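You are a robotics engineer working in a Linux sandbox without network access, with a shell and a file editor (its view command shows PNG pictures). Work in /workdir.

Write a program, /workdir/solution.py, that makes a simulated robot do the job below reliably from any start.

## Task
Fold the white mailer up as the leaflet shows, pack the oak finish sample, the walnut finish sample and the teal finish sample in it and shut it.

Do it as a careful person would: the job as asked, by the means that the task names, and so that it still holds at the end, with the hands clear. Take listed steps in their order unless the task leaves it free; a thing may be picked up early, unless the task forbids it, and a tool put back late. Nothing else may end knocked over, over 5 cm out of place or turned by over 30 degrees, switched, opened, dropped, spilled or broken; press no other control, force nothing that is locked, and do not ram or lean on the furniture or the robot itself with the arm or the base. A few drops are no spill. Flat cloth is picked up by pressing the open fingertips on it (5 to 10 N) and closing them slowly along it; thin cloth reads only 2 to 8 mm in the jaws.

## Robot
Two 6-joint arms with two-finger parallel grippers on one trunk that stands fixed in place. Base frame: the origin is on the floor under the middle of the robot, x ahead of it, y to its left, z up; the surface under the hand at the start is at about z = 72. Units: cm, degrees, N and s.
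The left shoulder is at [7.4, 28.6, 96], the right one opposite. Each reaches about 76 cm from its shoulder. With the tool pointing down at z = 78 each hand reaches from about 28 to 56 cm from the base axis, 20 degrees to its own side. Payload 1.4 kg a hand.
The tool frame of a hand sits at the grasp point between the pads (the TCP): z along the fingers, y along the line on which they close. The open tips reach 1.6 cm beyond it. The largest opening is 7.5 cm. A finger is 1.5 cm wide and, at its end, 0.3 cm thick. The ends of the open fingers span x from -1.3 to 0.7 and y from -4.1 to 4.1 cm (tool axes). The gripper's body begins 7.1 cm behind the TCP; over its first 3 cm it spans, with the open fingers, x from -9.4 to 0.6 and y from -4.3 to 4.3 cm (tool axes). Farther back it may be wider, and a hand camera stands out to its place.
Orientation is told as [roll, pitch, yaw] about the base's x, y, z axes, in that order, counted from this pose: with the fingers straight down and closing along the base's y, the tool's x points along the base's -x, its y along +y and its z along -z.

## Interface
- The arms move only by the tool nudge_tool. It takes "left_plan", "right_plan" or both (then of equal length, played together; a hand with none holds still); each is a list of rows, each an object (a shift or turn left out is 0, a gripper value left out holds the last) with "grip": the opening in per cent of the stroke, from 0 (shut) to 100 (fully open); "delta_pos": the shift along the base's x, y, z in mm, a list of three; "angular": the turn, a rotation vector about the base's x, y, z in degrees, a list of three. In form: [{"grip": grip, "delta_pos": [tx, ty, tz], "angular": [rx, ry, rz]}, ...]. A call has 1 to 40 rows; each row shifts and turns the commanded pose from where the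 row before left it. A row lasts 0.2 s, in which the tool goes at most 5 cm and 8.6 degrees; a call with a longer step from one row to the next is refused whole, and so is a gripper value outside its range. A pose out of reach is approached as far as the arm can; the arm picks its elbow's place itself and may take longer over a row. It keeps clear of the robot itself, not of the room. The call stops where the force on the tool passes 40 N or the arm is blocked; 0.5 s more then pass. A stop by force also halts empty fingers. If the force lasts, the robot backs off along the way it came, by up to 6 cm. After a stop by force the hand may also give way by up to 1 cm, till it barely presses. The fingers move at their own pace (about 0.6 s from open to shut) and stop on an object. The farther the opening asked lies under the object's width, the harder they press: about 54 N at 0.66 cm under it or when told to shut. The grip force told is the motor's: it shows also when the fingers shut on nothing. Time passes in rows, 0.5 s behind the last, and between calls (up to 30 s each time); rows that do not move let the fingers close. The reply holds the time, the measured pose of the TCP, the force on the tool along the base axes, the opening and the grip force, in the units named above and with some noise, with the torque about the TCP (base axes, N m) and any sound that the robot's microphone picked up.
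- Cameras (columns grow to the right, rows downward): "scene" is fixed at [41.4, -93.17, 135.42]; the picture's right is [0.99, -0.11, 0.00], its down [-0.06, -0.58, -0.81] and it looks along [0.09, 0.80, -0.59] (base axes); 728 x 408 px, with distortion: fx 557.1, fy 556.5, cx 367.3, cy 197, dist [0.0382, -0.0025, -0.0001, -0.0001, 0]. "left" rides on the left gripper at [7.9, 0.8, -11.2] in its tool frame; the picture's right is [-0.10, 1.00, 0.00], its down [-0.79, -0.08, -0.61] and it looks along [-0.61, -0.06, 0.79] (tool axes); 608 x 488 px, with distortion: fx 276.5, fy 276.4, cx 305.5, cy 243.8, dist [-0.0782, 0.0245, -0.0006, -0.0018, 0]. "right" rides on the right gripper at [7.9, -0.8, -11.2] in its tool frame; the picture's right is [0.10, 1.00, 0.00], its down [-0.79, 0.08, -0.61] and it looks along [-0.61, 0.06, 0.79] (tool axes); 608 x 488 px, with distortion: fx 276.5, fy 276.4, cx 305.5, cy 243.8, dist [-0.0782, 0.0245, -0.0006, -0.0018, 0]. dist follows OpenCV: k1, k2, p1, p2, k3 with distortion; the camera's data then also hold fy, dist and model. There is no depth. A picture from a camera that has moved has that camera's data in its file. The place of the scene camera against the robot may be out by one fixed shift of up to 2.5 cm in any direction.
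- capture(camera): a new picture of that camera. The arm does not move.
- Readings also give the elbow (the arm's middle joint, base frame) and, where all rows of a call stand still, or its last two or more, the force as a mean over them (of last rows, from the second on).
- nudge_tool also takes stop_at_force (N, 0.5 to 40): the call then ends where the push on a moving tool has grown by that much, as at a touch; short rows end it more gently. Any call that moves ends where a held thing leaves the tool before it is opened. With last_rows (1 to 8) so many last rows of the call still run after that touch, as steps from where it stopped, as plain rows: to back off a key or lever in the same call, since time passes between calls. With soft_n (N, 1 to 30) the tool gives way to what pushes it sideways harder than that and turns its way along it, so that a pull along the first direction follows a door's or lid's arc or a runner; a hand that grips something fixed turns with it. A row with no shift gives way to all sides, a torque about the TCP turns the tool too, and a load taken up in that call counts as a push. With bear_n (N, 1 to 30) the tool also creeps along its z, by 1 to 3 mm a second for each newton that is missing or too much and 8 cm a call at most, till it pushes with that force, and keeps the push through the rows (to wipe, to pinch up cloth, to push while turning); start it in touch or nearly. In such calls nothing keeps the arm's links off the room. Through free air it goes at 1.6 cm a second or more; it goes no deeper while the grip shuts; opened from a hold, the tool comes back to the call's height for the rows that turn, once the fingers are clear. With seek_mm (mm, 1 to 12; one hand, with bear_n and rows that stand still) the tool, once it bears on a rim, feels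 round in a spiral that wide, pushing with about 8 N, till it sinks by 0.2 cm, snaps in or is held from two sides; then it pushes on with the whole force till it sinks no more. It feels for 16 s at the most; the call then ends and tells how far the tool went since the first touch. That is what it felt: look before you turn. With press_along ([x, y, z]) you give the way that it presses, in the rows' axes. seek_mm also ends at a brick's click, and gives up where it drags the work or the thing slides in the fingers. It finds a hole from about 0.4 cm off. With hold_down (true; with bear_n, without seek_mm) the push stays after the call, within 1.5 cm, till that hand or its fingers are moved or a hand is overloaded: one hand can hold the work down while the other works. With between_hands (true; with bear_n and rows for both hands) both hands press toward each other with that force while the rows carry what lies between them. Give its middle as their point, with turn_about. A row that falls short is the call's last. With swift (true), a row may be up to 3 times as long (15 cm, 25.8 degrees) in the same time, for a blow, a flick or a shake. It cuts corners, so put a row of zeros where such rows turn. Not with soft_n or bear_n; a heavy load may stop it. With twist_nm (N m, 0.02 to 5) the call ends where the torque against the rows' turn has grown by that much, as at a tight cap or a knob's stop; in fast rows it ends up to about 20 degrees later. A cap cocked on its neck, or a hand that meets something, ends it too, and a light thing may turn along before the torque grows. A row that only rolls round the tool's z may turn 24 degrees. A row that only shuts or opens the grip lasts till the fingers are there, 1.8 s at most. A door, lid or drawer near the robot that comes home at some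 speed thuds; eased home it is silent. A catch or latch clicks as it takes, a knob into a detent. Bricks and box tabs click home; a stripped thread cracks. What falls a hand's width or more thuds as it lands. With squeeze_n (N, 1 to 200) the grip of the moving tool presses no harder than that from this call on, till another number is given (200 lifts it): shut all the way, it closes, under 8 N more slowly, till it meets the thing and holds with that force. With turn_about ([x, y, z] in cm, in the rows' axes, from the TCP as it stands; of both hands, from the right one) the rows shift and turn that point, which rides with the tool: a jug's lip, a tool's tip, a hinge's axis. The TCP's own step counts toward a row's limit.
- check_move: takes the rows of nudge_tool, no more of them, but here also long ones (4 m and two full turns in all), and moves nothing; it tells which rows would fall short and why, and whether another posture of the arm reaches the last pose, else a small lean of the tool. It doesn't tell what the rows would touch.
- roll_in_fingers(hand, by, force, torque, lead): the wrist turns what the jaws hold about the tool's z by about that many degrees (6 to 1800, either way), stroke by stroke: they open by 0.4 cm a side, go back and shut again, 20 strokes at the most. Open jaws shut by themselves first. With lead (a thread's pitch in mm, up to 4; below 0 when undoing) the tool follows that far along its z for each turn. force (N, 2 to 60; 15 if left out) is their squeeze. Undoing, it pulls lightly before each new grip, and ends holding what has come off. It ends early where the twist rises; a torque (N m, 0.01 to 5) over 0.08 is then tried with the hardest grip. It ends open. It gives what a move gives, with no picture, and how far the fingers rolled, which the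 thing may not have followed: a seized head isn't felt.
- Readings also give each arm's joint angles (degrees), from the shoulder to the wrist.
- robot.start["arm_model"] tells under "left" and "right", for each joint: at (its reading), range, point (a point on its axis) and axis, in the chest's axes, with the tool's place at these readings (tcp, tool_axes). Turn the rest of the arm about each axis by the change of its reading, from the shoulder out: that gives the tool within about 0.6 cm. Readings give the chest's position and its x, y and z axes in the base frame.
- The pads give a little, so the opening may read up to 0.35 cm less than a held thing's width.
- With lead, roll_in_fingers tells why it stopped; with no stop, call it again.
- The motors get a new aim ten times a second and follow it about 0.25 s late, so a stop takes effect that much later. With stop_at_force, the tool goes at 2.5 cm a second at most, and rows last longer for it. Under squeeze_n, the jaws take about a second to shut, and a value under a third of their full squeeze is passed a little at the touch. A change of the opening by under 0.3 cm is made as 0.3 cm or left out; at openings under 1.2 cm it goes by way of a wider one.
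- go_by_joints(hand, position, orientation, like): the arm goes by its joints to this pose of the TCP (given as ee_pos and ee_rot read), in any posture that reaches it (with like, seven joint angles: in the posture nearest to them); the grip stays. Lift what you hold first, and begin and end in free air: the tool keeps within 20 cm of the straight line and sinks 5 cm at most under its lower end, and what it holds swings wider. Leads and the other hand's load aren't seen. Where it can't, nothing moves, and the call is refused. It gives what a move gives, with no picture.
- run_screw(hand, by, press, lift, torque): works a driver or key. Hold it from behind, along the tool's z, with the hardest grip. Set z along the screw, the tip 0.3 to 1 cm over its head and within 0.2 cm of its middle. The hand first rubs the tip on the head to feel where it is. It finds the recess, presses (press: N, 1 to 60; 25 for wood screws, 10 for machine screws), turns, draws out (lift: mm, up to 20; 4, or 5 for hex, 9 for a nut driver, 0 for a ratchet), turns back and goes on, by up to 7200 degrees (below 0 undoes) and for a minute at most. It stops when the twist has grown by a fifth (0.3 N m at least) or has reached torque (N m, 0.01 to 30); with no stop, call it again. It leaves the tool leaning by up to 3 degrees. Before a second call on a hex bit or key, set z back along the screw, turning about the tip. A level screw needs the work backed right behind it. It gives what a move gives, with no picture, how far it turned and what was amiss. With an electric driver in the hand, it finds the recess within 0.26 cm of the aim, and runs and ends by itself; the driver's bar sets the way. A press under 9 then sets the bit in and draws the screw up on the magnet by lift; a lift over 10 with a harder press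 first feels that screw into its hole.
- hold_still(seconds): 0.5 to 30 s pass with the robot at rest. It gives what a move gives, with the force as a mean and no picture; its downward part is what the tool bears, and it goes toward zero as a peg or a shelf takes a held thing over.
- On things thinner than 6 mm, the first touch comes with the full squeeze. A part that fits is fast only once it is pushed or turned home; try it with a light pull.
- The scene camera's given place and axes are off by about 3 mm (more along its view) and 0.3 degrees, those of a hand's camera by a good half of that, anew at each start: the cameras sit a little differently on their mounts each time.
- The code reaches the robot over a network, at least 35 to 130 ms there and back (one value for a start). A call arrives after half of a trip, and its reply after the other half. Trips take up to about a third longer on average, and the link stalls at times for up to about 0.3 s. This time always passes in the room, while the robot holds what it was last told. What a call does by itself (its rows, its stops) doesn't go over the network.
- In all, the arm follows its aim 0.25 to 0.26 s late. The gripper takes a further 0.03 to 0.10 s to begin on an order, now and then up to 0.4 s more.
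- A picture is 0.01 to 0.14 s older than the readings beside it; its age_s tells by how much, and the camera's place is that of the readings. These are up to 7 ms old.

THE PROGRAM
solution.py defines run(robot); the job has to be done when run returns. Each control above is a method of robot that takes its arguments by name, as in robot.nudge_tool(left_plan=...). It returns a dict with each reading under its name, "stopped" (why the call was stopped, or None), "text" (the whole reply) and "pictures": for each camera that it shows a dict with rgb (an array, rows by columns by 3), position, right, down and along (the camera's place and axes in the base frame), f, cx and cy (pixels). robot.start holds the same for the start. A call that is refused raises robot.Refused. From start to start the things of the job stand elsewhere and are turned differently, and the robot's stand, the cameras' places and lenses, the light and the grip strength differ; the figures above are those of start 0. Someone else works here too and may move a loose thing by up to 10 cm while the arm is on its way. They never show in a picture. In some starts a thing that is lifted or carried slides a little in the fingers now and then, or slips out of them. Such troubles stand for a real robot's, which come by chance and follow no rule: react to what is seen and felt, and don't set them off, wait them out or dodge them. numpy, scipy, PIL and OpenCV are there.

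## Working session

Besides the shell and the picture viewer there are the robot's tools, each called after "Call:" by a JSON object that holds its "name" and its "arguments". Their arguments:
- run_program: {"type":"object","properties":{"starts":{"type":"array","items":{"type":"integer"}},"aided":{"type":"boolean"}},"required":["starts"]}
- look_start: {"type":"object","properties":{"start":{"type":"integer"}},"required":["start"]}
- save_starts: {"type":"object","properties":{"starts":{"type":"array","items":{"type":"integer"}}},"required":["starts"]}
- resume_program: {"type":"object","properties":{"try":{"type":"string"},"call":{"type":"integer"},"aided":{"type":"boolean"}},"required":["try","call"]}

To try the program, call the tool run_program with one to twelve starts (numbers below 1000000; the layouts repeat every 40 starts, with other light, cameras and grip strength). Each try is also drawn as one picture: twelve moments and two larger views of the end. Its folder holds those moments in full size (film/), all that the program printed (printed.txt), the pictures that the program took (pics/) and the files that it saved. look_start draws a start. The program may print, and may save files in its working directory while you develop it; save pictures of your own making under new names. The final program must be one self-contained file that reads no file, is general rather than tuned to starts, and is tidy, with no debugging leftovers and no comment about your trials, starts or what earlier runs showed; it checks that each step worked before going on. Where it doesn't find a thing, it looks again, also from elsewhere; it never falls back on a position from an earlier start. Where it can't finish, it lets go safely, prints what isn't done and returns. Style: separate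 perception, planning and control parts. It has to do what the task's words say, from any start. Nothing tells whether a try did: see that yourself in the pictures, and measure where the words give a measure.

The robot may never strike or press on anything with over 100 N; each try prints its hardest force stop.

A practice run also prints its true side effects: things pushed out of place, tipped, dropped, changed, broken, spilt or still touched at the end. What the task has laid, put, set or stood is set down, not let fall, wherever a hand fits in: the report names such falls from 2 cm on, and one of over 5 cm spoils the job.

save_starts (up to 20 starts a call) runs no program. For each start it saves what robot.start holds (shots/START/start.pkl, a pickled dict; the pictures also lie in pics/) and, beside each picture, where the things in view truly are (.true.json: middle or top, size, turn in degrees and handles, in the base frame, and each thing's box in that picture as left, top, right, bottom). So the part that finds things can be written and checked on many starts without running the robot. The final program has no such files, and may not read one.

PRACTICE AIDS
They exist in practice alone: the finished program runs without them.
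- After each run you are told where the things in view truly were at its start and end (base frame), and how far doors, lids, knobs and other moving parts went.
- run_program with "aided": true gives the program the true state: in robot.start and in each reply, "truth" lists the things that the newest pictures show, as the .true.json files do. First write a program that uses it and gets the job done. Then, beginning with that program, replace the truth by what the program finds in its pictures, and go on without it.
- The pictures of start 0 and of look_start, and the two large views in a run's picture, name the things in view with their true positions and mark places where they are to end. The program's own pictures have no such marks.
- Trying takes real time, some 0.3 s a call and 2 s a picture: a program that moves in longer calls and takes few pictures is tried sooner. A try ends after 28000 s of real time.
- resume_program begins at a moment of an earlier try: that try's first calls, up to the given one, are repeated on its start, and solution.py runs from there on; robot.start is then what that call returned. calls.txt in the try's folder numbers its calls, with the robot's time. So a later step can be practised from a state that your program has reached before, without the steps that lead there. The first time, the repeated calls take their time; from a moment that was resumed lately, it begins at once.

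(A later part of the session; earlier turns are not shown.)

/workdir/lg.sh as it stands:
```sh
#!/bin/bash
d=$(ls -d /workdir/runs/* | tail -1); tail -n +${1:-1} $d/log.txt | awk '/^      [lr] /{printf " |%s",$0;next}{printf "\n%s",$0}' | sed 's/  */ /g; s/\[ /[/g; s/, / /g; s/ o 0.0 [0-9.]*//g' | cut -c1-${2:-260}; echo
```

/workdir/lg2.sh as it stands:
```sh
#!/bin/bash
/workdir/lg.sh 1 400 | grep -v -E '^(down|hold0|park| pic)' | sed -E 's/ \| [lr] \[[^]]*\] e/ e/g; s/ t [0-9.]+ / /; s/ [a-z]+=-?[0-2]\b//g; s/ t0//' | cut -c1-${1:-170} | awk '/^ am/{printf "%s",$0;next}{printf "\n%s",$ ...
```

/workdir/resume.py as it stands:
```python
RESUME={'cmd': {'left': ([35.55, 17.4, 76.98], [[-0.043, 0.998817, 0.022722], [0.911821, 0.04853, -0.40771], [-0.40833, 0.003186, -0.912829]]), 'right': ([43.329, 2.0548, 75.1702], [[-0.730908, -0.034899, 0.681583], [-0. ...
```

```bash
cd /workdir; cat lib1.py; cat pb.py
```

```text
import numpy as np, time, pickle
from scipy.spatial.transform import Rotation as Rot
R0=np.diag([-1.,1,-1])
def rmat(rpy): return Rot.from_euler('xyz',rpy,degrees=True).as_matrix()@R0
def unit(v): v=np.array(v,float); return v/np.linalg.norm(v)
def rot(ax,deg): return Rot.from_rotvec(unit(ax)*deg,degrees=True).as_matrix()
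def ori(yaw,lx=0,ly=0): return Rot.from_rotvec([-ly,lx,0],degrees=True).as_matrix()@rmat([0,0,yaw])
def cs(a): return np.cos(np.radians(a)),np.sin(np.radians(a))
def extra(r):
    return ' | '.join(l for l in r['text'].split('\n') if not l.startswith(('t:','left_','right_','chest','stops so far','left joints allow','right joints allow')))
def Hm(R=np.eye(3),p=(0,0,0)):
    T=np.eye(4);T[:3,:3]=R;T[:3,3]=p;return T
class Kin:
    K=np.array([80,80,80,12,10,10.])*100
    def __init__(s,m):
        J=[0,1,3,4,5,6];s.q0=np.array(m['at'])[J];s.lim=np.array(m['range'])[J]
        s.pt=np.array(m['point'])[J]+[0,0,96];s.ax=np.array([unit(m['axis'][j]) for j in J])
        s.T0=Hm(Rot.from_matrix(np.array(m['tool_axes']).T).as_matrix(),np.array(m['tcp'])+[0,0,96])
    def chain(s,q):
        T=np.eye(4);P=[];A=[];Rs=Rot.from_rotvec(s.ax*(q-s.q0)[:,None],degrees=True).as_matrix()
        for i in range(6):
            P.append(T[:3,:3]@s.pt[i]+T[:3,3]);A.append(T[:3,:3]@s.ax[i]);T=T@Hm(Rs[i],s.pt[i]-Rs[i]@s.pt[i])
        return T@s.T0,np.array(P),np.array(A)
    def ik(s,T,q):
        for k in range(30):
            F,P,A=s.chain(q)
            e=np.r_[T[:3,3]-F[:3,3],20*Rot.from_matrix(T[:3,:3]@F[:3,:3].T).as_rotvec()]
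            if np.linalg.norm(e)<0.01: break
            Jm=np.vstack([np.cross(A,F[:3,3]-P).T,20*A.T])
            d=np.degrees(np.linalg.solve(Jm.T@Jm+0.5*np.eye(6),Jm.T@e));d*=min(1,25/np.abs(d).max())
            q=np.clip(q+d,s.lim[:,0],s.lim[:,1])
        return q
    def shape(s,p,R,f,tip,q):
        q=s.ik(Hm(R,p),q);T,P,A=s.chain(q)
        D=s.chain(q+np.degrees(np.cross(A,tip-P)@f/s.K))[0]
        return p+D[:3,3]-T[:3,3],D[:3,:3]@T[:3,:3].T@R
def at(tip,R,g=0,side=None,f=None):
    """tip: place of the fingertip(s); side: direction (box frame) of the finger whose pad end is meant"""
    off=np.array([0,0,1.6])
    if side is not None: off[1]=np.sign(R[:,1]@np.array(side,float))*g/2
    return (np.array(tip,float)-R@off,R,g,None if f is None else (np.array(f,float),np.array(tip,float)))
class Abort(Exception): pass
class B:
    def __init__(s,robot):
        s.fake=type(robot).__name__=='Fake'; s.r=robot; s.last=robot.start; s.want={}; s.A={}; s.kin={h:Kin(AM[h]) for h in ('left','right')}; s.pics=[]; s.rec=[]; s.T={}
        s.cmd={h:s.meas(h) for h in ('left','right')}; s.g={h:s.last[h+'_opening'] for h in s.cmd}
        s.note(robot.start); s.sync()
        if RESUME:
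            s.cmd={h:(np.array(p),Rot.from_matrix(R).as_matrix()) for h,(p,R) in RESUME['cmd'].items()}
            if 'o' in RESUME: s.o=np.array(RESUME['o']);s.Q=rot([0,0,1],RESUME['hd']);s.g=dict(RESUME['g']);s.A=dict(RESUME['A'])
            if s.fake: robot.setcmd(s.cmd)
    def sync(s):
        m=s.T.get('white mailer')
        if m: s.o=np.array(list(m['centre'][:2])+[72.0]); s.Q=rot([0,0,1],m['yaw']+90)
    def meas(s,h): return np.array(s.last[h+'_ee_pos']),rmat(s.last[h+'_ee_rot'])
    def log(s,*a): print(*a,file=open('log.txt','a'))
    def note(s,r):
        s.now={}
        for t in r.get('truth',[]): s.T[t['name']]=t; s.now[t['name']]=t
    def ang(s,n): return s.T.get('white mailer '+n,{}).get('now',np.nan)
    def angles(s):
        m=s.now.get('white mailer',{})
        return (f"M{np.round(s.Q.T@(np.array(m['centre'])-s.o),1)} {m['yaw']:.0f} t{m['tilt']} " if m else '')+' '.join(''.join(w[0] for w in n.split()[2:])+'=%.0f'%t['now'] for n,t in sorted(s.now.items()) if 'now' in t and abs(t['now'])>=0.5)
    def cap(s,*cs):
        for c in cs:
            r=s.r.capture(camera=c); s.note(r); s.pics.append((c,s.last,r))
            s.log('   pic',len(s.pics)-1,c,s.angles())
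    def here(s,h,d=(0,0,0),g=None):
        p,R=s.cmd[h]; return (s.Q.T@(p-s.o)+d,s.Q.T@R,s.g[h] if g is None else g,None)
    def go(s,tag='',v=3.5,w=8.0,wait=0,world=False,free=None,**kw):
        tg={h:kw.pop(k) for h,k in (('left','L'),('right','R')) if k in kw}
        tg={h:(t if isinstance(t,list) else [t]) for h,t in tg.items()}
        rows={h:[] for h in tg}
        for k in range(max(len(t) for t in tg.values())):
            n=1;D={}
            for h,ts in tg.items():
                q,Q,g,f=ts[min(k,len(ts)-1)]
                if not world: q,Q=s.o+s.Q@q,s.Q@Q
                s.want[h]=(q,Q)
                if f is not None: q,Q=s.kin[h].shape(q,Q,s.Q@f[0],s.o+s.Q@f[1],np.delete(s.last[h+'_joint angles'],2))
                p,R=s.cmd[h]
                rv=Rot.from_matrix(Q@R.T).as_rotvec(degrees=True)
                n=max(n,int(np.ceil(np.linalg.norm(q-p)/v)),int(np.ceil(np.linalg.norm(rv)/w)))
                D[h]=(q-p,rv,s.g[h],g); s.cmd[h]=(q,Q); s.g[h]=g
            for h in tg:
                d,rv,g0,g=D[h]
                rows[h]+=[dict(delta_pos=(d*10/n).tolist(),angular=(rv/n).tolist(),grip=float(np.clip((g0+(g-g0)*(i+1)/n)/0.075,0,100))) for i in range(n)]
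        for h in tg: rows[h]+=[{'delta_pos':[0,0,0]}]*wait
        n=len(next(iter(rows.values())))
        if s.fake: s.r.tag=tag; s.r.obst=None if free is None else {k:v@s.Q.T+s.o for k,v in slabs(s.A).items() if k not in free.split()}
        for i in range(0,n,40):
            s.last=r=s.r.nudge_tool(**{h+'_plan':rows[h][i:i+40] for h in tg},**kw); s.note(r)
            if r['stopped'] or 'short by' in r['text']: break
        s.rec.append((tag,{h:s.meas(h) for h in s.cmd} if r['stopped'] else dict(s.cmd),r,dict(o=s.o.tolist(),hd=float(heading(s)),g={h:float(g) for h,g in s.g.items()},A=dict(s.A))))
        s.log(tag,'t',r['t'],s.angles(),extra(r))
        for h in tg:
            p,R=s.meas(h)
            s.log('     ',h[0],np.round(s.Q.T@(p+R[:,2]*1.6-s.o),1),'e',np.round(s.Q.T@(p+1.6*R[:,2]-s.want[h][0]-1.6*s.want[h][1][:,2]),1),'F',r[h+'_force'],'o',r[h+'_opening'],r[h+'_finger_force'])
        if r['stopped']: s.cmd={h:s.meas(h) for h in s.cmd}
        if 'short by' in r['text'] or r['stopped'] and tag not in ('hold','touch') and 'left the tool' not in r['text']: raise Abort
        return r
    def save(s): pickle.dump(s.pics,open('log.pkl','wb'));pickle.dump(s.rec,open('rec.pkl','wb'))
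def run(robot):
    b=B(robot)
    try: main(b)
    except Abort: b.cap('scene','left','right')
    finally: b.save()
AM={'left': {'at': [45.83, 20.93, 0.0, 90.2, 68.76, 90.23, 45.78], 'range': [[-148.0, 173.0], [-88.0, 118.0], [0.0, 0.0], [2.0, 175.0], [-88.0, 88.0], [2.0, 178.0], [-118.0, 118.0]], 'point': [[6.0, 30.0, -4.09], [7.39, 28.56, 0.0], [7.39, 28.56, 0.0], [13.96, 21.8, 24.66], [31.39, 3.86, 21.43], [34.16, 1.02, 14.04], [31.42, 3.85, 10.5]], 'axis': [[0.0, 0.0, -1.0], [0.7172, 0.6968, 0.0], [0.0, 0.0, 0.0], [0.7172, 0.6968, 0.0], [0.7172, 0.6968, 0.0], [0.6968, -0.7172, 0.002], [-0.0043, -0.0013, 1.0]], 'slides': [False, False, False, False, False, False, False], 'tcp': [27.08, 3.88, -2.62], 'tool_axes': [[-1.0, 0.0009, -0.0043], [0.0009, 1.0, 0.0013], [0.0043, 0.0013, -1.0]]}, 'right': {'at': [11.76, 7.69, 0.0, 102.08, 70.19, 89.71, 11.87], 'range': [[-148.0, 173.0], [-88.0, 118.0], [0.0, 0.0], [2.0, 175.0], [-88.0, 88.0], [2.0, 178.0], [-118.0, 118.0]], 'point': [[6.0, -30.0, -4.09], [7.96, -29.59, 0.0], [7.96, -29.59, 0.0], [11.42, -28.87, 26.16], [35.98, -23.76, 23.52], [39.85, -22.95, 16.12], [35.98, -23.74, 12.59]], 'axis': [[0.0, 0.0, 1.0], [-0.2038, 0.979, 0.0], [0.0, 0.0, 0.0], [-0.2038, 0.979, 0.0], [-0.2038, 0.979, 0.0], [-0.979, -0.2038, -0.0006], [-0.0004, 0.0051, -1.0]], 'slides': [False, False, False, False, False, False, False], 'tcp': [31.57, -23.66, -0.51], 'tool_axes': [[-1.0, 0.002, 0.0004], [0.002, 1.0, 0.0051], [-0.0004, 0.0051, -1.0]]}}

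Z=np.array([0,0,1.])
HN=dict(L='left',R='right')
def dz(b,H):
    p,R=b.meas(HN[H]);q,Q=b.want[HN[H]];return p[2]+1.6*R[2,2]-q[2]-1.6*Q[2,2]
def hold(b,H,xy,P,N=20,g=0,z0=6):
    b.go('hold0',**{H:[at([*xy,z0],P,g),at([*xy,1.8],P,g)]})
    for k in range(2):
        if not b.go('hold',**{H:[at([*xy,0.3],P,g),at([*xy,0.3],P,g,f=-N*Z)]},v=0.7)['stopped']: break
    return lambda f=np.zeros(3):at([*xy,0.3],P,g,f=f-N*Z)
def lift(b,H,hinge,n,L,P,name,hd,g=0,F=4.5,up=1.0,top=40,tries=1,v=1.5,cf=0.3,k_=3):
    n=np.array(n,float);t=0.25 if g==0 else 0;O='R' if H=='L' else 'L'
    A=lambda r,z,f=None:at(np.array(hinge,float)+n*(r+t)+Z*z,P,g,n,f)
    def arc(a,F,up): c,s=cs(a);return A(L*c,L*s,-F*(n*c+Z*s)+up*(Z*c-n*s))
    for k in range(tries):
        b.go('over',**{H:[A(L+1,3.5),A(L+1,1.3)]})
        b.go('down',**{H:A(L+1,-0.5)},v=0.7)
        b.go('push',**{H:A(L,0,-F*n-4*Z),O:hd(cf*F*n)},v=1.0)
        for a in np.linspace(0,top,3*k_+1)[1:].reshape(-1,3): b.go('rise',**{H:[arc(x,F,up) for x in a]},v=v)
        b.go('ease',**{H:arc(top,-3,1),O:hd()},v=1.5)
        b.log('RES',k,name,[b.ang(m) for m in name])
        if b.fake or sum(b.ang(m) for m in name)>8: return True
        b.go('back',**{H:A(L+1.3,5)})
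def pol(hinge,n,a,r,off=0):
    """point at radius r on a flap (flat direction n) turned up by a, off toward its outer face"""
    c,s=cs(a);n=np.array(n,float);return np.array(hinge,float)+0.15*Z+r*(n*c+Z*s)+off*(n*s-Z*c)
def tipe(b,H):
    p,R=b.meas(HN[H]);q,Q=b.want[HN[H]];return b.Q.T@(p+1.6*R[:,2]-q-1.6*Q[:,2])
def flick(b,H,hinge,n,L,P,hd,top,F=7.5,v=1.5,tries=4,ff=0.3):
    n=np.array(n,float);O='R' if H=='L' else 'L'
    A=lambda r,z,f=None:at(np.array(hinge,float)+n*r+Z*z,P,7.5,n,f)
    def arc(a,F,up): c,s=cs(a);return A(L*c,L*s,-F*(n*c+Z*s)+up*(Z*c-n*s))
    for k in range(tries):
        b.go('over',**{H:[A(L+1.3,3.5),A(L+1.3,1.3)]})
        b.go('down',**{H:A(L+1.3,-0.5)},v=0.7)
        b.go('push',**{H:A(L,0,-F*n-0.6*F*Z),O:hd(ff*F*n)},v=1.0)
        b.go('rise',**{H:[arc(a,F,1) for a in np.arange(np.degrees(2/L),top+1,np.degrees(1.4/L))]},v=v)
        c,s=cs(top);e=tipe(b,H)@(n*c+Z*s)
        b.log('RES',k,round(e,2))
        b.go('ease',**{H:arc(top,-3,1),O:hd()},v=1.5)
        if b.fake or e>-1.3: return True
        b.go('back',**{H:[A(L+1.3,max(5,L*s)),A(L+1.3,5)]})
def tipm(b,H):
    p,R=b.meas(HN[H]);return b.Q.T@(p+1.6*R[:,2]-b.o)
def swing(b,H,hinge,n,a0,a1,r,pose,F0,Fmax,tag='sw',u=Z,step=14,off=0.4,v=1.5,free=None,ax=lambda a:0):
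    """push a flap round its hinge; the push follows the angle that the fingertip has reached"""
    n=np.array(n,float);u=np.array(u,float);hinge=np.array(hinge,float);a=a0;F=F0;cr=0;stall=0
    rr=r if callable(r) else (lambda a:r)
    for k in range(24):
        t=min(a+step,a1);c,s=cs(t);cm,sm=cs((a+t)/2)
        p=hinge+(rr(t)+cr)*(n*c+u*s)+off*(n*s-u*c)+ax(t)
        b.go(tag,**{H:at(p,pose(t),f=F*(u*cm-n*sm)*(not b.fake))},v=v,free=free)
        d=(p if b.fake else tipm(b,H))-hinge;rm=np.hypot(d@n,d@u);am=(np.degrees(np.arctan2(d@u,d@n)+off/rm)+60)%360-60
        lag=np.radians(t-am)*rm;stall=stall+1 if F>=Fmax and am<a+2 else 0
        F=np.clip(F+1.2*lag,0,Fmax);cr=np.clip(cr+0.6*(rr(am)-rm),-1.5,1.5);a=am
        b.log('   am %.0f rm %.1f F %.1f'%(am,rm,F))
        if a>=a1-3 or stall>=1: break
    return a
J1=dict(L=np.array([6,30,96.]),R=np.array([6,-30,96.]))
def reach(H,p,R,rmax=50.5):
    d=unit((J1[H]-p)*[1,1,0])
    for a in range(0,60,2):
        Q=rot(np.cross(Z,d),a)@R
        if np.linalg.norm(p+Q@[-4.35,0,-25.65]-J1[H])<rmax: break
    return Q
def heading(b): return np.degrees(np.arctan2(b.Q[1,0],b.Q[0,0]))
def stroke(b,c1,turn,N=4.5):
    c0=b.o.copy();c1=np.array([*c1,72.]);b.Q=np.eye(3);b.o=np.zeros(3);T={};n=8
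    for H,sg in (('L',1),('R',-1)):
        P=[c0+(c1-c0)*t+rot(Z,turn*(t-.5))@[0,sg*11,0.3] for t in np.linspace(0,1,n+1)]
        T[H]=(P,[reach(H,p,ori(0,0,sg*12)) for p in P])
    W=lambda i,z=0,f=None:{H:at(P[i]+Z*z,R[i],f=None if f is None else f*unit(P[max(i,1)]-P[max(i,1)-1])-N*Z) for H,(P,R) in T.items()}
    seq=lambda *ws:{H:[w[H] for w in ws] for H in T}
    b.go('over',**seq(W(0,8),W(0,1.5)))
    b.go('down',**seq(W(0),W(0,0,0)),v=0.8)
    b.go('drag',**seq(*[W(i,0,0.4*N) for i in range(n+1)]),v=2,wait=1)
    goal={H:T[H][0][n].copy() for H in T}
    for k in range(3):
        e={H:(goal[H]-T[H][0][n]-tipe(b,H))*[1,1,0] for H in T}
        if max(map(np.linalg.norm,e.values()))<0.4: break
        for H in T: T[H][0][n]+=e[H]*1.2
        b.go('fix',**seq(W(n,0,0.4*N)),v=1,wait=1)
    for H in T: T[H][0][n]=goal[H]
    b.go('up',**seq(W(n,0,0),W(n,1.5),W(n,6)),v=2.5)
    b.cap('scene');b.sync()
def place(b,xy,hd):
    for k in range(4):
        turn=hd-heading(b);n=int(np.ceil(abs(turn)/66))
        if abs(turn)<7 and np.linalg.norm(b.o[:2]-xy)<1.5: break
        c=np.array(xy,float) if n<=1 else np.array([xy[0],max(xy[1]+7,b.o[1])])
        stroke(b,c,turn/max(n,1))
        if b.fake: b.r.T['white mailer'].update(centre=[*c,72.1],yaw=b.r.T['white mailer']['yaw']+turn/max(n,1));b.sync()
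def lean(a,d,yaw):
    """lean by a toward direction d (deg); yaw counted from d"""
    c,s=cs(d);return ori(d+yaw,a*c,a*s)
X=np.array([1.,0,0]);Y=np.array([0,1.,0])
def side(s,psi,lo,lr=0): return ori(-s*psi,-lr,s*lo)
def gripfront(b,s,lo,fw):
    H='L' if s>0 else 'R';p=pol([-5.65,s*5,0],-X,fw,3.4);P=lambda t:rot(Y,-t)@side(s,90,lo)
    t=90-fw;up=-P(t)[:,2]
    b.go('g0',**{H:[at(p+[-1,s*4,12],P(t),5),at(p+up*5,P(t),5),at(p,P(t),5)]},v=2.5,free='fw')
    b.go('g1',**{H:at(p,P(t),0)},wait=3,squeeze_n=25)
    p=np.array([-5.65,s*5,3.55])
    return lambda N=0,f=np.zeros(3),t=0:at(p,P(t),0,f=f-N*Z)
def carry(b,H,hd,xy,head,n=12):
    o0=b.o.copy();h0=heading(b);o1=np.array([*xy,72.]);W=[]
    p,R,g,f=hd(1.5)
    for t in np.linspace(0,1,n+1):
        Q=rot(Z,h0+(head-h0)*t);o=o0+(o1-o0)*min(1,t*1.5)
        W.append((b.Q.T@(o+Q@p-b.o),b.Q.T@Q@R,0,(f[0],b.Q.T@(o+Q@f[1]-b.o))))
    b.go('carry',**{H:W},v=1.5,w=5,wait=2);b.o=o;b.Q=Q
    if b.fake: b.r.T['white mailer'].update(centre=[*xy,72.1],yaw=head-90)
def letgo(b,s,hd,lo):
    H='L' if s>0 else 'R';p,R,g,f=hd()
    b.go('open',**{H:[(p,R,0,None),(p,R,3,None)]},wait=2)
    b.go('off',**{H:[(p-R[:,2]*5,R,3,None),(p+[-1,s*6,12],R,3,None)]},free='fw')
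def ear(b,s,e):
    H='L' if s>0 else 'R';k='lr'[s<0]+('be' if e>0 else 'fe');n=s*Y;u=-e*X
    hinge=np.array([e*(6.1 if e>0 else 5.65),s*9.49,0])
    ax=lambda a:Z*(np.interp(a,[30,100],[1.8,3.8]) if e>0 else 3)
    if e>0: pose=lambda a:lean(57,s*np.interp(a,[0,45,90,140],[85,92,112,128]),-s*90)
    else: pose=lambda a:side(s,75,37,np.interp(a,[60,140],[10,3]))
    p=hinge+4.1*n-2.2*u+ax(0)
    b.go('e0',**{H:[at(p+7*n+[0,0,9],pose(0)),at(p+5*n+[0,0,1],pose(0)),at(p,pose(0))]},free='row lbe rbe' if e>0 else '')
    a=swing(b,H,hinge,n,0,150,4.0,pose,1.2,3.0,k,u=u,off=0.8,step=25,free=k,ax=ax)
    b.note(b.r.hold_still(seconds=4));b.A[k]=78
    P=lambda a:at(hinge+4*(n*cs(a)[0]+u*cs(a)[1])+0.9*(n*cs(a)[1]-u*cs(a)[0])+ax(max(a,100)),pose(max(a,90)))
    b.go('e1',**{H:[P(a) for a in (125,100,75,60)]},v=2.5,free=k)
    b.go('e2',**{H:at([0,s*18,7 if e>0 else 10],pose(90))},free=k)
def right_back(b,s):
    H='L' if s>0 else 'R';P=lean(48,s*103,-s*90);k='lr'[s<0]
    W=lambda a,y=11.8:at(pol([5.65,s*y,0],X,a,11,1.1),P)
    b.go('rb0',**{H:[at([3,s*18,11],P),W(52,18),W(52)]},free='' if not b.fake else k+'lw lid')
    b.go('rb1',**{H:[W(a) for a in (64,75,86,98)]},v=2,wait=2,free=k+'lw')
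    b.go('rb2',**{H:[W(76),W(76,18)]},v=2.5,free=k+'lw')
def holder(s,lo):
    p=np.array([-5.65,s*5,3.55]);P=side(s,90,lo);c=np.array([0,s*9.83,0])
    def hd(N=12,roll=0):
        Q=rot(X,-s*roll);return at(c+Q@(p-c),Q@P,0,f=-N*Z)
    return hd
def sideflap(b,s,hd):
    H,O=('L','R')[::s];n=s*Y;HG=[0,s*9.83,0];k='lr'[s<0];fl=' '.join(k+x for x in ('ow','wt','iw','be','fe'))
    P=lambda lo,lr=0:ori(0,-lr,s*lo)
    b.go('s0',**{H:[at([0,s*27,9],P(38)),at([0,s*26,3],P(42))]},free='')
    b.go('tilt',**{O:[hd(0),hd(0,10)],H:at([0,s*26,1.2],P(42))},v=1.5,w=3,wait=1)
    b.cap('left' if s>0 else 'right')
    b.go('under',**{H:at([0,s*21,1.2],P(42))},v=2)
    b.go('hold',**{O:[hd(0),hd()]},v=1.2,w=3)
    up=lambda a:at(pol(HG,n,a,np.interp(a,[8,60],[11.2,10.8]),0.4),P(np.interp(a,[8,50,90],[42,48,30]),np.interp(a,[30,90],[0,20])))
    b.go('up',**{H:[up(a) for a in np.arange(10,51,10)]},v=2.5,free=fl)
    b.go('up',**{H:[up(a) for a in np.arange(60,91,10)]},v=2.5,free=fl)
    b.cap('scene','left' if s>0 else 'right')
    C=np.array([0,s*9.5,6.65])
    def over(t,r,g,F):
        c,sn=cs(t);return at(C+r*(Z*c-n*sn)+0.4*(n*c+Z*sn),P(np.interp(t,[0,80],[30,0]),22),g,-n,f=F*(-n*c-Z*sn))
    for t,r,g,F in ((20,4.3,3,2),(45,4.3,5,3),(70,4.3,6.5,3),(95,4.3,6.5,3)):
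        b.go('roll',**{H:over(t,r,g,F)},v=1.5,free=fl)
    b.cap('scene','left' if s>0 else 'right')
    for yi,z,g,F in ((5.6,5,5.5,3),(6.5,3.6,4.2,2),(7.8,2.6,2.6,1)):
        b.go('vee',**{H:at([0,s*yi,z],P(0,22),g,-n,f=-F*Z)},v=1.0,free=fl)
    b.cap('scene','left' if s>0 else 'right')
    b.go('pinch',**{H:at([0,s*9.5,2.4],P(0,22),0)},v=1.0,wait=4,squeeze_n=20,free=fl)
    b.cap('scene','left' if s>0 else 'right')
    b.go('open',**{H:at([0,s*9.5,2.4],P(0,22),3)},v=1.0,wait=3,free=fl)
    b.cap('scene','left' if s>0 else 'right')
```

Call:
{"name": "resume_program", "arguments": {"try": "046_start21", "call": 135, "aided": true}}

```text
start 21: the program ran to its end; ended at 275 s after 10 calls; force stops 0; side effects: sample mailer front is still touched; sample mailer right inner is still touched; picture: runs/050_start21/film.png
truly, at the start (base frame, cm): white mailer middle [40.7, 5.3, 72.1], turned -67.0 degrees; oak finish sample middle [36.9, -24.5, 74.2], turned -94.0 degrees; white mailer inside top [41.0, 5.5, 72.3], turned -67.0 degrees; walnut finish sample middle [45.8, -25.0, 74.2], turned -94.0 degrees; teal finish sample middle [54.8, -25.6, 74.2], turned -94.0 degrees; white mailer front wall middle [32.5, 1.8, 72.1], turned to 0.0 degrees (shut 90.0, open 0.0); white mailer left front ear middle [27.9, 12.9, 72.1], turned to -0.0 degrees (shut 90.0, open 0.0); sample board middle [45.8, -25.0, 72.7], turned -94.0 degrees; white mailer right front ear middle [37.3, -9.2, 72.1], turned to -0.0 degrees (shut 90.0, open 0.0); white mailer left outer wall middle [35.5, 17.3, 72.1], turned to -0.0 degrees (shut 90.0, open 0.0); white mailer right inner wall middle [48.6, -13.3, 72.1], turned to 0.0 degrees (shut 90.0, open 0.0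); white mailer left wall top middle [34.1, 20.6, 72.1], turned to 0.0 degrees (shut 90.0, open 0.0); white mailer right wall top middle [47.2, -10.0, 72.1], turned to 0.0 degrees (shut 90.0, open 0.0); white mailer right outer wall middle [45.8, -6.7, 72.1], turned to -0.0 degrees (shut 90.0, open 0.0); white mailer left inner wall middle [32.7, 23.9, 72.1], turned to 0.0 degrees (shut 90.0, open 0.0); white mailer back wall middle [48.9, 8.8, 72.1], turned to -0.0 degrees (shut 90.0, open 0.0)
truly, at the end (base frame, cm): white mailer middle [42.8, 11.6, 72.2], turned -86.0 degrees; oak finish sample middle [36.9, -24.5, 74.2], turned -94.0 degrees; white mailer inside top [43.2, 11.6, 72.4], turned -86.0 degrees; teal finish sample middle [54.8, -25.6, 74.2], turned -94.0 degrees; white mailer right outer wall middle [43.5, 1.7, 75.5], turned to 89.2 degrees (shut 90.0, open 0.0); white mailer right inner wall middle [43.4, 3.1, 76.0], turned to 104.4 degrees (shut 90.0, open 0.0); white mailer right back ear middle [47.1, 2.3, 75.6], turned to 89.3 degrees (shut 90.0, open 0.0); white mailer right wall top middle [43.5, 1.9, 78.9], turned to 60.8 degrees (shut 90.0, open 0.0); white mailer right front ear middle [40.0, 1.8, 75.6], turned to 89.4 degrees (shut 90.0, open 0.0); white mailer front wall middle [36.9, 11.2, 75.5], turned to 83.9 degrees (shut 90.0, open 0.0); white mailer left front ear middle [36.1, 23.1, 75.4], turned to -1.0 degrees (shut 90.0, open 0.0); white mailer back wall middle [48.9, 11.9, 75.4], turned to 82.4 degrees (shut 90.0, open 0.0); white mailer right lid wing middle [50.8, 0.9, 84.1], turned to 1.4 degrees (shut 90.0, open 0.0); white mailer left outer wall middle [42.0, 24.6, 72.3], turned to 0.5 degrees (shut 90.0, open 0.0);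 white mailer left wall top middle [41.8, 28.2, 72.3], turned to 1.2 degrees (shut 90.0, open 0.0); white mailer left back ear middle [48.2, 23.9, 75.3], turned to -0.7 degrees (shut 90.0, open 0.0)
truly, parts that move: white mailer front wall turns from 90 (shut) to 0 (open) degrees: 0 at the start, 0 to 86.2 on the way, 83.9 at the end; white mailer left front ear turns from 90 (shut) to 0 (open) degrees: -0 at the start, -1 to -0 on the way, -1 at the end; white mailer right front ear turns from 90 (shut) to 0 (open) degrees: -0 at the start, -0 to 90.8 on the way, 89.4 at the end; white mailer left outer wall turns from 90 (shut) to 0 (open) degrees: -0 at the start, -0 to 0.7 on the way, 0.5 at the end; white mailer right inner wall turns from 90 (shut) to 0 (open) degrees: 0 at the start, 0 to 123.4 on the way, 104.4 at the end; white mailer left wall top turns from 90 (shut) to 0 (open) degrees: 0 at the start, 0 to 1.2 on the way, 1.2 at the end; white mailer right wall top turns from 90 (shut) to 0 (open) degrees: 0 at the start, 0 to 70 on the way, 60.8 at the end; white mailer right outer wall turns from 90 (shut) to 0 (open) degrees: -0 at the start, -0 to 90.5 on the way, 89.2 at the end
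```

```bash
cd /workdir; ./lg2.sh 260; python res.py 049 hold 1 2>&1 | head -3; cat res.py; cat runs/049_start21/log.txt | cut -c1-260 | head -80
```

```text
hold M[1.1 0.4 0.2] -86 bw=80 fw=84 rbe=90 rfe=90 riw=119 row=90 rwt=48 e [-0.7 0.8 -0.1] F [-0.5 0.7 0.1] o 2.0 1.2
 [2.1 -50.1 1.4] corner 2.94 rail 8.55
hold M[1.2 0.5 0.2] -86 bw=81 fw=84 rbe=90 rfe=90 riw=120 row=90 rwt=56 stopped in row 11 (right hand): the held thing left the tool; the commanded pose is now the measured one e [-0.5 0.6 1. ] F [0.1 0.3 0.2] o 1.24 2.0
 [0.2 -50.8 3.1] corner 2.90 rail 8.43
hold M[1.2 0.6 0.2] -86 bw=82 fw=84 rbe=90 rfe=90 riw=112 row=90 rwt=65 e [-0.7 0.5 0.4] F [-3.8 -0.9 19.7] o 1.24 1.5
 [-0.7 -50.2 3.7] corner 2.28 rail 7.88
hold M[1.2 0.6 0.2] -86 bw=82 fw=84 rbe=90 rfe=90 riw=108 row=90 rwt=69 e [-0.9 0.5 0.1] F [-5.4 -1.1 26.0] o 1.22 1.1
 [-0.4 -50.1 3.6] corner 1.99 rail 7.60
hold M[1.3 0.6 0.2] -86 bw=82 fw=84 rbe=90 rfe=90 riw=108 row=90 rwt=70 e [-1.2 0.2 -0.7] F [-5.3 -1.3 31.1] o 1.24 2.1
 [-1.8 -49.3 4.8] corner 1.22 rail 6.93
hold M[1.3 0.6 0.2] -86 bw=82 fw=84 rbe=91 rfe=91 riw=110 row=90 rwt=69 e [-1.2 0.2 -0.7] F [-6.7 -2.8 31.0] o 1.04 17.6
 [-1.8 -49.3 4.8] corner 1.22 rail 6.93
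hold M[1.3 0.6 0.2] -86 bw=82 fw=84 rbe=90 rfe=90 riw=109 row=90 rwt=70 e [-1.2 0.3 -0.7] F [-4.2 0.3 29.9] o 1.33 0.1
 [-1.5 -49.2 4.6] corner 1.20 rail 6.92
hold M[1.3 0.6 0.2] -86 bw=82 fw=84 rbe=90 rfe=90 riw=110 row=90 rwt=69 e [-1.2 0.2 -0.7] F [-3.7 -2.2 30.7] o 1.04 9.8
 [-1.7 -49.3 4.7] corner 1.22 rail 6.93
hold M[1.3 0.6 0.2] -86 bw=82 fw=84 rbe=90 rfe=90 riw=109 row=90 rwt=70 e [-1.2 0.3 -0.7] F [-5.0 -0.2 30.4] o 1.37 0.6
 [-1.7 -49.4 4.7] corner 1.25 rail 6.94
hold M[1.2 0.4 0.2] -86 bw=82 fw=84 rbe=89 rfe=89 riw=104 row=89 rwt=61 e [-0.3 0.5 -0.5] F [0.4 0.9 0.2] o 2.97 0.5

049_start21 ['147 274.7 s nudge_tool']
"""res.py RUN TAG [n] : call number after the n-th (1-based, -1 last) go with this tag; writes resume.py"""
import sys,glob,pickle,numpy as np,re
d=glob.glob(f'/workdir/runs/{int(sys.argv[1]):03d}_*')[0];rec=pickle.load(open(d+'/rec.pkl','rb'))
n=int(sys.argv[3]) if len(sys.argv)>3 else 1
c=[r for r in rec if r[0]==sys.argv[2]];e=c[n-1 if n>0 else n];r=e[2]
L=[l for l in open(d+'/calls.txt') if re.search(r'\b%.1f\b'%r['t'],l)]
print(d.split('/')[-1],[l.strip()[:60] for l in L])
cmd={h:(p.round(4).tolist(),R.round(6).tolist()) for h,(p,R) in e[1].items()}
st=e[3] if len(e)>3 else {}
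open('/workdir/resume.py','w').write('RESUME='+repr(dict(cmd=cmd,**st))+'\n')
pickle.dump({k:v for k,v in r.items() if k!='pictures'},open('/workdir/tmp/resume.pkl','wb'))
hold t 274.7 M[-0.1  0.3  0.4] -83 t2 bw=90 fw=91 lbe=-1 llw=8 low=1 l=2 rbe=90 rfe=90 riw=114 rlw=1 row=90 rwt=66 
      r [ 2.1 -8.3  2.3] e [-0.7  0.5  0.5] F [-2.0, -0.7, 16.2] o 0.95 13.6
    [0.5, -44.5, 3.5] corner 1.8032517129849452 rail 8.043339805834549
hold t 276.4 M[-0.2  0.4  0.7] -83 t6 bw=90 fw=91 lbe=-1 llw=6 low=1 l=2 rbe=90 rfe=90 riw=113 rlw=1 row=90 rwt=67 
      r [ 2.  -8.2  2.8] e [-1.3  0.6  0.4] F [-4.4, -0.5, 20.4] o 0.94 13.7
    [-0.9, -48.5, 5.2] corner 2.273117497607487 rail 8.074648514742577
hold t 279.2 M[-0.2  0.4  0.8] -83 t6 bw=90 fw=91 lbe=-1 llw=6 low=1 l=2 rbe=90 rfe=90 riw=112 rlw=1 row=90 rwt=68 
      r [ 1.7 -8.3  2.3] e [-1.6  0.5 -0.1] F [-4.8, -0.2, 29.1] o 0.94 13.4
    [-1.5, -48.1, 5.9] corner 1.7680315654557006 rail 7.613399384391116
hold t 280.6 M[-0.2  0.5  0.2] -82 t0 bw=91 fw=90 lbe=-1 llw=8 l=2 rbe=90 rfe=90 riw=94 rlw=1 row=90 rwt=86 heard: click, click
      r [ 2.5 -8.2  2.3] e [-0.7  0.6 -0.1] F [-3.9, 0.1, 23.8] o 1.24 0.1
    [0.0, -50.1, 3.9] corner 1.7850232408094087 rail 7.40399329305184
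hold t 282.3 M[-0.2  0.4  0.1] -82 t0 bw=91 fw=90 lbe=-1 llw=9 l=3 rbe=90 rfe=90 riw=93 rlw=1 row=90 rwt=87 
      r [ 2.5 -8.2  2.3] e [-0.7  0.6 -0.1] F [-3.1, -1.7, 24.8] o 1.06 11.6
    [0.0, -50.4, 4.1] corner 1.7892880085978362 rail 7.373402381550221
   pic 0 scene M[-0.2  0.4  0.1] -82 t0 bw=91 fw=90 lbe=-1 llw=9 l=3 rbe=90 rfe=90 riw=93 rlw=1 row=90 rwt=87
   pic 1 left M[-0.2  0.4  0.1] -82 t0 bw=91 fw=90 lbe=-1 llw=9 lwt=1 l=3 rbe=90 rfe=90 riw=93 rlw=1 row=90 rwt=87
   pic 2 right M[-0.2  0.4  0.1] -82 t0 bw=91 fw=90 lbe=-1 llw=9 lwt=1 l=3 rbe=90 rfe=90 riw=93 rlw=1 row=90 rwt=87
hold t 284.3 M[-0.2  0.3  1. ] -82 t5 bw=91 fw=90 lbe=-1 lfe=-1 llw=7 low=-0 lwt=1 rbe=90 rfe=90 riw=85 rlw=1 row=90 rwt=95 
      r [ 2.7 -8.   2.3] e [-0.6  0.8 -0.1] F [-3.7, 2.0, 22.5] o 2.95 0.1
hold t 290.4 M[ 0.2 -1.6  0.2] -86 t0 bw=91 fw=90 lbe=-2 llw=6 l=1 rbe=90 rfe=90 riw=85 rlw=1 row=90 rwt=95 
      l [10.2 11.7 10.2] e [-0.2  0.1  0.1] F [-1.2, -0.7, 0.7] o 0.0 45.2
      r [ 3.  -9.3  3.3] e [-0.3 -0.5 -0.7] F [0.0, -0.5, 0.1] o 2.97 0.0
   pic 3 right M[ 0.2 -1.6  0.2] -86 t0 bw=91 fw=90 lbe=-2 llw=6 l=1 rbe=90 rfe=90 riw=85 rlw=1 row=90 rwt=95
   pic 4 left M[ 0.2 -1.6  0.2] -86 t0 bw=91 fw=90 lbe=-2 llw=6 l=1 rbe=90 rfe=90 riw=85 rlw=1 row=90 rwt=95
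```

```bash
cd /workdir
cat blank.py; cat fake.py; cat e7.py; cat tmp/show.py; cat e8.py
```

```text
def _rect(x0,x1,y0,y1): return [(x0,y0),(x1,y0),(x1,y1),(x0,y1)]
def _panels():
    P={'base':(None,None,None,_rect(-5.65,5.65,-9.83,9.83)),
       'fw':('base',(-1,0),5.65,_rect(-12.13,-5.65,-9.49,9.49)),
       'bw':('base',(1,0),5.65,_rect(5.65,12.12,-9.49,9.49)),
       'lid':('bw',(1,0),12.12,_rect(12.12,23.12,-8.75,8.75)),
       'tuck':('lid',(1,0),23.12,[(23.12,-8.35),(27.3,-8.35),(28.45,-7.85),(28.94,-6.7),(28.94,6.7),(28.45,7.85),(27.3,8.35),(23.12,8.35)])}
    for k,s in (('l',1),('r',-1)):
        ear=[(11.9,9.49),(11.8,12.1),(10.3,14.8),(6.4,14.8),(5.95,14.6),(5.9,9.49)]
        P[k+'fe']=('fw',(0,s),9.49,[(-x,s*y) for x,y in ear])
        P[k+'be']=('bw',(0,s),9.49,[(x,s*y) for x,y in ear])
        P[k+'ow']=('base',(0,s),9.83,_rect(-5.7,5.7,s*9.83,s*16.33))
        P[k+'wt']=(k+'ow',(0,s),16.33,_rect(-5.35,5.35,s*16.33,s*17.0))
        P[k+'iw']=(k+'wt',(0,s),17.0,[(-5.35,s*17.0),(5.35,s*17.0),(5.15,s*23.44),(-5.15,s*23.44)])
        P[k+'lw']=('lid',(0,s),8.75,[(x,s*y) for y,x in [(8.75,22.5),(14.35,20.6),(14.35,17.4),(13.5,15.2),(11.75,13.4),(10.2,12.65),(8.75,12.4)]])
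    return P
PANELS=_panels()
def frames(A):
    T={'base':np.eye(4)}
    for k,(par,n,d,_) in PANELS.items():
        if par:
            n=np.array([*n,0.]);R=rot(np.cross(n,[0,0,1]),A.get(k,0));p=n*d+[0,0,.15]
            T[k]=T[par]@Hm(R,p-R@p)
    return T
def slabs(A):
    T=frames(A)
    return {k:np.array([[x,y,z,1] for x,y in PANELS[k][3] for z in (0,.3)])@T[k][:3].T for k in T}
"""offline check: python fake.py START [x y]"""
import sys,pickle,numpy as np,os
sys.path.insert(0,'/workdir/tmp')
import model as M; from geo import truth,start
from scipy.spatial.transform import Rotation as Rot
PLAT=dict(p=M.box((-20,15),(-36,36),(79,85.3)))
class Fake:
    class Refused(Exception): pass
    fake=True
    def __init__(s,st,T):
        s.start=dict(st,truth=list(T.values())); s.T=T; s.tag=''; s.obst=None; s.t=0
        s.P={h:M.H(M.rmat(st[h+'_ee_rot']),st[h+'_ee_pos']) for h in M.KIN}; s.q={h:np.delete(st[h+'_joint angles'],2) for h in M.KIN}; s.o={h:7.5 for h in M.KIN}; s.hist=[]; s.sunk={}
    def reply(s):
        r=dict(t=round(s.t,1),stopped=None,text='',truth=list(s.T.values()),pictures={})
        for h in M.KIN:
            r.update({h+'_ee_pos':s.P[h][:3,3].copy(),h+'_ee_rot':Rot.from_matrix(s.P[h][:3,:3]@M.R0).as_euler('xyz',degrees=True),h+'_force':[0,0,0],h+'_opening':s.o[h],h+'_finger_force':0,h+'_joint angles':np.insert(s.q[h],2,0)})
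        return r
    def setcmd(s,cmd):
        for h,(p,R) in cmd.items(): s.P[h]=M.H(R,p)
    def capture(s,camera): return s.reply()
    def hold_still(s,seconds): s.t+=seconds;return s.reply()
    def nudge_tool(s,left_plan=None,right_plan=None,**kw):
        pl={h:p for h,p in (('left',left_plan),('right',right_plan)) if p}; n=len(next(iter(pl.values()))); s.t+=0.2*n+0.6
        bc=(99,'','');cl=(99,);pc=(99,);err=0;low=(99,);lim={h:99 for h in pl}
        for i in range(n):
            for h,p in pl.items():
                r=p[i];T=s.P[h];T[:3,3]+=np.array(r.get('delta_pos',[0,0,0]))/10;T[:3,:3]=Rot.from_rotvec(r.get('angular',[0,0,0]),degrees=True).as_matrix()@T[:3,:3]
                if 'grip' in r: s.o[h]=r['grip']*0.075
                s.sunk[h]=max(0,72-min(M.ap(T,[0,g*s.o[h]/2,1.6])[2] for g in(1,-1)));s.q[h],e=M.KIN[h].ik(T,s.q[h]);err=max(err,e);lim[h]=min(lim[h],np.abs(s.q[h][:,None]-M.KIN[h].lim).min())
            if i%2==0 or i==n-1:
                S={h:M.arm_shapes(h,s.q[h],s.o[h]) for h in M.KIN}
                cl=min(cl,M.clearance(S['left'],S['right'],skip=()))
                for h in pl:
                    if s.obst is not None: bc=min(bc,M.clearance({h[0]+'.'+k:v for k,v in S[h].items()},s.obst,skip=()))
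                    pc=min(pc,M.clearance({k:v for k,v in S[h].items() if k not in('upper','elbow')},PLAT,skip=()))
                    pc=min(pc,(min(v[:,0].min() for k,v in S[h].items() if k in('cam','rod','motor','m5','rail'))-13,'x13'))
                    low=min(low,min((v[:,2].min()-72+s.sunk[h],k) for k,v in S[h].items() if k not in('f1','f2')))
        s.hist.append((s.tag,{h:M.arm_shapes(h,s.q[h],s.o[h]) for h in M.KIN}))
        bad=err>0.1 or cl[0]<1.5 or pc[0]<2 or low[0]<0.3 or bc[0]<0.7
        if bad or VERB: print('!!' if bad else '  ',s.tag,'ik%.1f'%err,'arms %.1f %s %s'%cl,'plat %.1f %s'%pc[:2],'low %.1f %s'%low,'card %.1f %s %s'%bc if bc[0]<90 else '',*[f'{h[0]}{np.round(s.q[h]).astype(int)} lim{lim[h]:.0f}' for h in pl])
        return s.reply()
VERB='-v' in sys.argv
if __name__=='__main__':
    a=[x for x in sys.argv[1:] if x!='-v'];T=truth(int(a[0]))
    if len(a)>1: T['white mailer'].update(tilt=0,centre=[float(a[1]),float(a[2]),72.1],yaw=-90+(float(a[3]) if len(a)>3 else 0))
    st=start(int(a[0]))
    if 'None' not in open('/workdir/resume.py').read(): r=pickle.load(open('/workdir/tmp/resume.pkl','rb'));st.update(r);T.update({t['name']:t for t in r.get('truth',[])})
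    f=Fake(st,T);g={};exec(open('/workdir/solution.py').read(),g);os.chdir('/tmp');g['run'](f);print('time',round(f.t))
    pickle.dump(f.hist,open('/workdir/tmp/hist.pkl','wb'))
def walls(b):
    X=np.array([1.,0,0]);y=-3.5
    HL=lambda l:lean(l,np.interp(l,[15,50],[-4,5]),-90)
    FP=ori(-102,-11,5)
    b.go('park',R=at([-15,y,7],FP,7.5,-X),L=at([10.3,0,8],HL(57)))
    hd=hold(b,'L',(10.3,0),HL(57),12)
    if not flick(b,'R',[5.65,y,0],-X,17.78,FP,hd,42,ff=0.2): raise Abort
    HB=[5.65,y,0];HF=[-5.65,y,0]
    P=lambda l:lean(l,170,90)
    b.go('out',R=[at([-14,y,14],P(10)),at([-15,y,3],P(35)),at([-13.5,y,1.0],P(42)),at([-10.7,y,1.2],P(42))],v=2.5)
    ru=lambda a:np.interp(a,[5,30,80,120],[16.3,16,12,10.5]);pu=lambda a:P(np.interp(a,[5,60,100,140],[42,50,45,40]))
    up=lambda a:(pol(HB,-X,a,ru(a),0.4),pu(a))
    b.go('up',R=[at(*up(a)) for a in np.arange(8,80,7)],v=2.5)
    swing(b,'R',HB,-X,76,134,ru,pu,3,5,step=12,v=2.5)
    b.note(b.r.hold_still(seconds=6))
    b.go('dn',R=[at(*up(a)) for a in np.arange(124,66,-7)],v=2.5)
    lt=lambda a:at(pol([5.65,0,0],-X,a,np.interp(a,[0,50,90],[4.65,11,13]),-0.15),HL(np.interp(a,[0,40,90],[22,25,50])))
    b.go('rel',L=[at([10.3,0,0.3],HL(57)),at([10.5,0,4],HL(55)),lt(90)],v=2)
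    As=np.arange(75,0,-7.)
    b.go('rock',L=[lt(a) for a in As],R=[at(up(a-9)[0]*[1,1,0]+Z*max(1.3,up(a-9)[0][2]),up(a-9)[1]) for a in As[:-1]]+[at([-10.6,y,1.3],P(42))],v=1.5)
    H2=lean(22,0,-90)
    b.go('hold',L=[at([1,0,0.3],H2),at([1,0,0.3],H2,f=-19*Z)],v=0.7)
    b.cap('scene');b.sync()
    pf=lambda a:P(np.interp(a,[30,60,110,140],[42,30,32,38]))
    swing(b,'R',HF,-X,20,148,lambda a:np.interp(a,[30,140],[5.2,4.8]),pf,5.5,8.5,step=16)
    b.note(b.r.hold_still(seconds=15));b.log(b.angles())
    b.go('rel',R=[at(pol(HF,-X,a,4.8,0.4),pf(a)) for a in np.arange(140,69,-10)]+[at([-9.5,y,4],P(40)),at([-8.5,0,1.2],P(50)),at([-6.5,0,1.0],P(50))],v=2.5)
    b.A=dict(fw=84,bw=62)
    b.go('rel',L=[at([1,0,0.3],H2),at([2,0,3],H2),at([4,0,12],H2)],v=2.5)
    S=lambda l:lean(l,5,-90)
    b.go('over',L=[at([8,0,24],ori(-80,15,22)),at([21,0,24],ori(-80,25,25)),at([20,0,14],ori(-82,42,15)),at([14,0,8],S(55))],v=4.5,free='fw')
    pb=lambda a:S(np.interp(a,[60,140],[55,25]))
    swing(b,'L',[5.65,0,0],X,58,148,7.3,pb,2.5,5,step=16)
    b.cap('scene');b.note(b.r.hold_still(seconds=20));b.log(b.angles())
    b.go('rel',L=[at(pol([5.65,0,0],X,a,7.3,0.4),pb(a)) for a in np.arange(140,65,-10)]+[at([13,0,8],S(45))],v=2.5)
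    b.go('rel',R=[at([-9,0,2],P(48)),at([-13,y,12],P(20))],v=2.5)
    b.cap('scene');b.sync();b.log(b.angles())
    b.A=dict(fw=84,bw=80)
    b.go('away',R=at([30,-30,92],ori(0),0),world=True)
    b.go('away',L=[at([16,0,26],ori(-80,20,25)),at([-2,0,26],ori(-85,0,25)),at([-7,8,17],ori(-90,-6,22))],free='')
def main(b): walls(b)
import sys,glob,pickle,numpy as np
import os; os.system("rm -f /workdir/tmp/z.png")
sys.path.insert(0,'/workdir/tmp')
from mont import mont
d=sorted(glob.glob('/workdir/runs/*'))[-1] if sys.argv[1]=='l' else glob.glob(f'/workdir/runs/{int(sys.argv[1]):03d}_*')[0]
L=pickle.load(open(d+'/log.pkl','rb'))
idx=[int(a) for a in sys.argv[4:] if int(a)<len(L)] or list(range(len(L)))
mont([np.ascontiguousarray(L[i][2]['pictures'][L[i][0]]['rgb'][:408,:,::-1]) for i in idx],int(sys.argv[2]),'/workdir/tmp/z.png',float(sys.argv[3]),idx)
X=np.array([1.,0,0]);Y=np.array([0,1.,0])
def side(s,psi,lo,lr=0): return ori(-s*psi,-lr,s*lo)
def gripfront(b,s,lo,fw):
    H='L' if s>0 else 'R';p=pol([-5.65,s*5,0],-X,fw,3.4);P=lambda t:rot(Y,-t)@side(s,90,lo)
    t=90-fw;up=-P(t)[:,2]
    b.go('g0',**{H:[at(p+[-1,s*4,12],P(t),5),at(p+up*5,P(t),5),at(p,P(t),5)]},v=2.5,free='fw')
    b.go('g1',**{H:at(p,P(t),0)},wait=3,squeeze_n=25)
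    p=np.array([-5.65,s*5,3.55])
    return lambda N=0,f=np.zeros(3),t=0:at(p,P(t),0,f=f-N*Z)
def carry(b,H,hd,xy,head,n=12):
    o0=b.o.copy();h0=heading(b);o1=np.array([*xy,72.]);W=[]
    p,R,g,f=hd(1.5)
    for t in np.linspace(0,1,n+1):
        Q=rot(Z,h0+(head-h0)*t);o=o0+(o1-o0)*min(1,t*1.5)
        W.append((b.Q.T@(o+Q@p-b.o),b.Q.T@Q@R,0,(f[0],b.Q.T@(o+Q@f[1]-b.o))))
    b.go('carry',**{H:W},v=1.5,w=5,wait=2);b.o=o;b.Q=Q
    if b.fake: b.r.T['white mailer'].update(centre=[*xy,72.1],yaw=head-90)
def letgo(b,s,hd,lo):
    H='L' if s>0 else 'R';p,R,g,f=hd()
    b.go('open',**{H:[(p,R,0,None),(p,R,3,None)]},wait=2)
    b.go('off',**{H:[(p-R[:,2]*5,R,3,None),(p+[-1,s*6,12],R,3,None)]},free='fw')
def ear(b,s,e):
    H='L' if s>0 else 'R';k='lr'[s<0]+('be' if e>0 else 'fe');w=b.A['bw' if e>0 else 'fw'];z=3.0
    hinge=np.array([e*(5.65+z/np.tan(np.radians(w))),s*9.49,z]);n=s*Y;u=-e*X
    if e>0: pose=lambda a:side(s,*[np.interp(a,[0,50,90,140],v) for v in ([10,35,65,80],[48,42,32,25],[0,8,15,15])])
    else: pose=lambda a:side(s,80,25)
    p=hinge+4.1*n-2.2*u
    b.go('e0',**{H:[at(p+5*n+[0,0,9],pose(0)),at(p+5*n+[0,0,2],pose(0)),at(p,pose(0))]},free='')
    a=swing(b,H,hinge,n,0,150,4.0,pose,1.8,3.5,k,u=u,off=0.8,step=20)
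    b.note(b.r.hold_still(seconds=6));b.A[k]=78
    P=lambda a:at(hinge+4*(n*cs(a)[0]+u*cs(a)[1])+0.9*(n*cs(a)[1]-u*cs(a)[0]),pose(max(a,90)))
    b.go('e1',**{H:[P(a) for a in (125,100,75,60)]},v=2.5)
    b.go('e2',**{H:at([0,s*17,11],pose(90))},free=k)
def main(b):
    if b.fake:
        b.go('init',L=at([-7,8,17],ori(-90,-6,22)));b.go('init',R=at([30,-30,92],ori(0),0),world=True)
    b.A=dict(fw=81,bw=82)
    hd=gripfront(b,1,25,81)
    carry(b,'L',hd,(40,12),0)
    b.cap('scene');b.sync();b.A['fw']=90
    b.go('hold',L=hd(12),v=1)
    ear(b,-1,1);ear(b,-1,-1);b.cap('scene')
    letgo(b,1,hd,30);b.cap('scene');b.sync();b.A['fw']=81
    hd=gripfront(b,-1,30,81);b.go('hold',R=hd(12),v=1);b.A['fw']=90
    b.cap('scene');b.sync()
    ear(b,1,1);ear(b,1,-1);b.cap('scene')
    letgo(b,-1,hd,30);b.cap('scene','left','right');b.log(b.angles())
```

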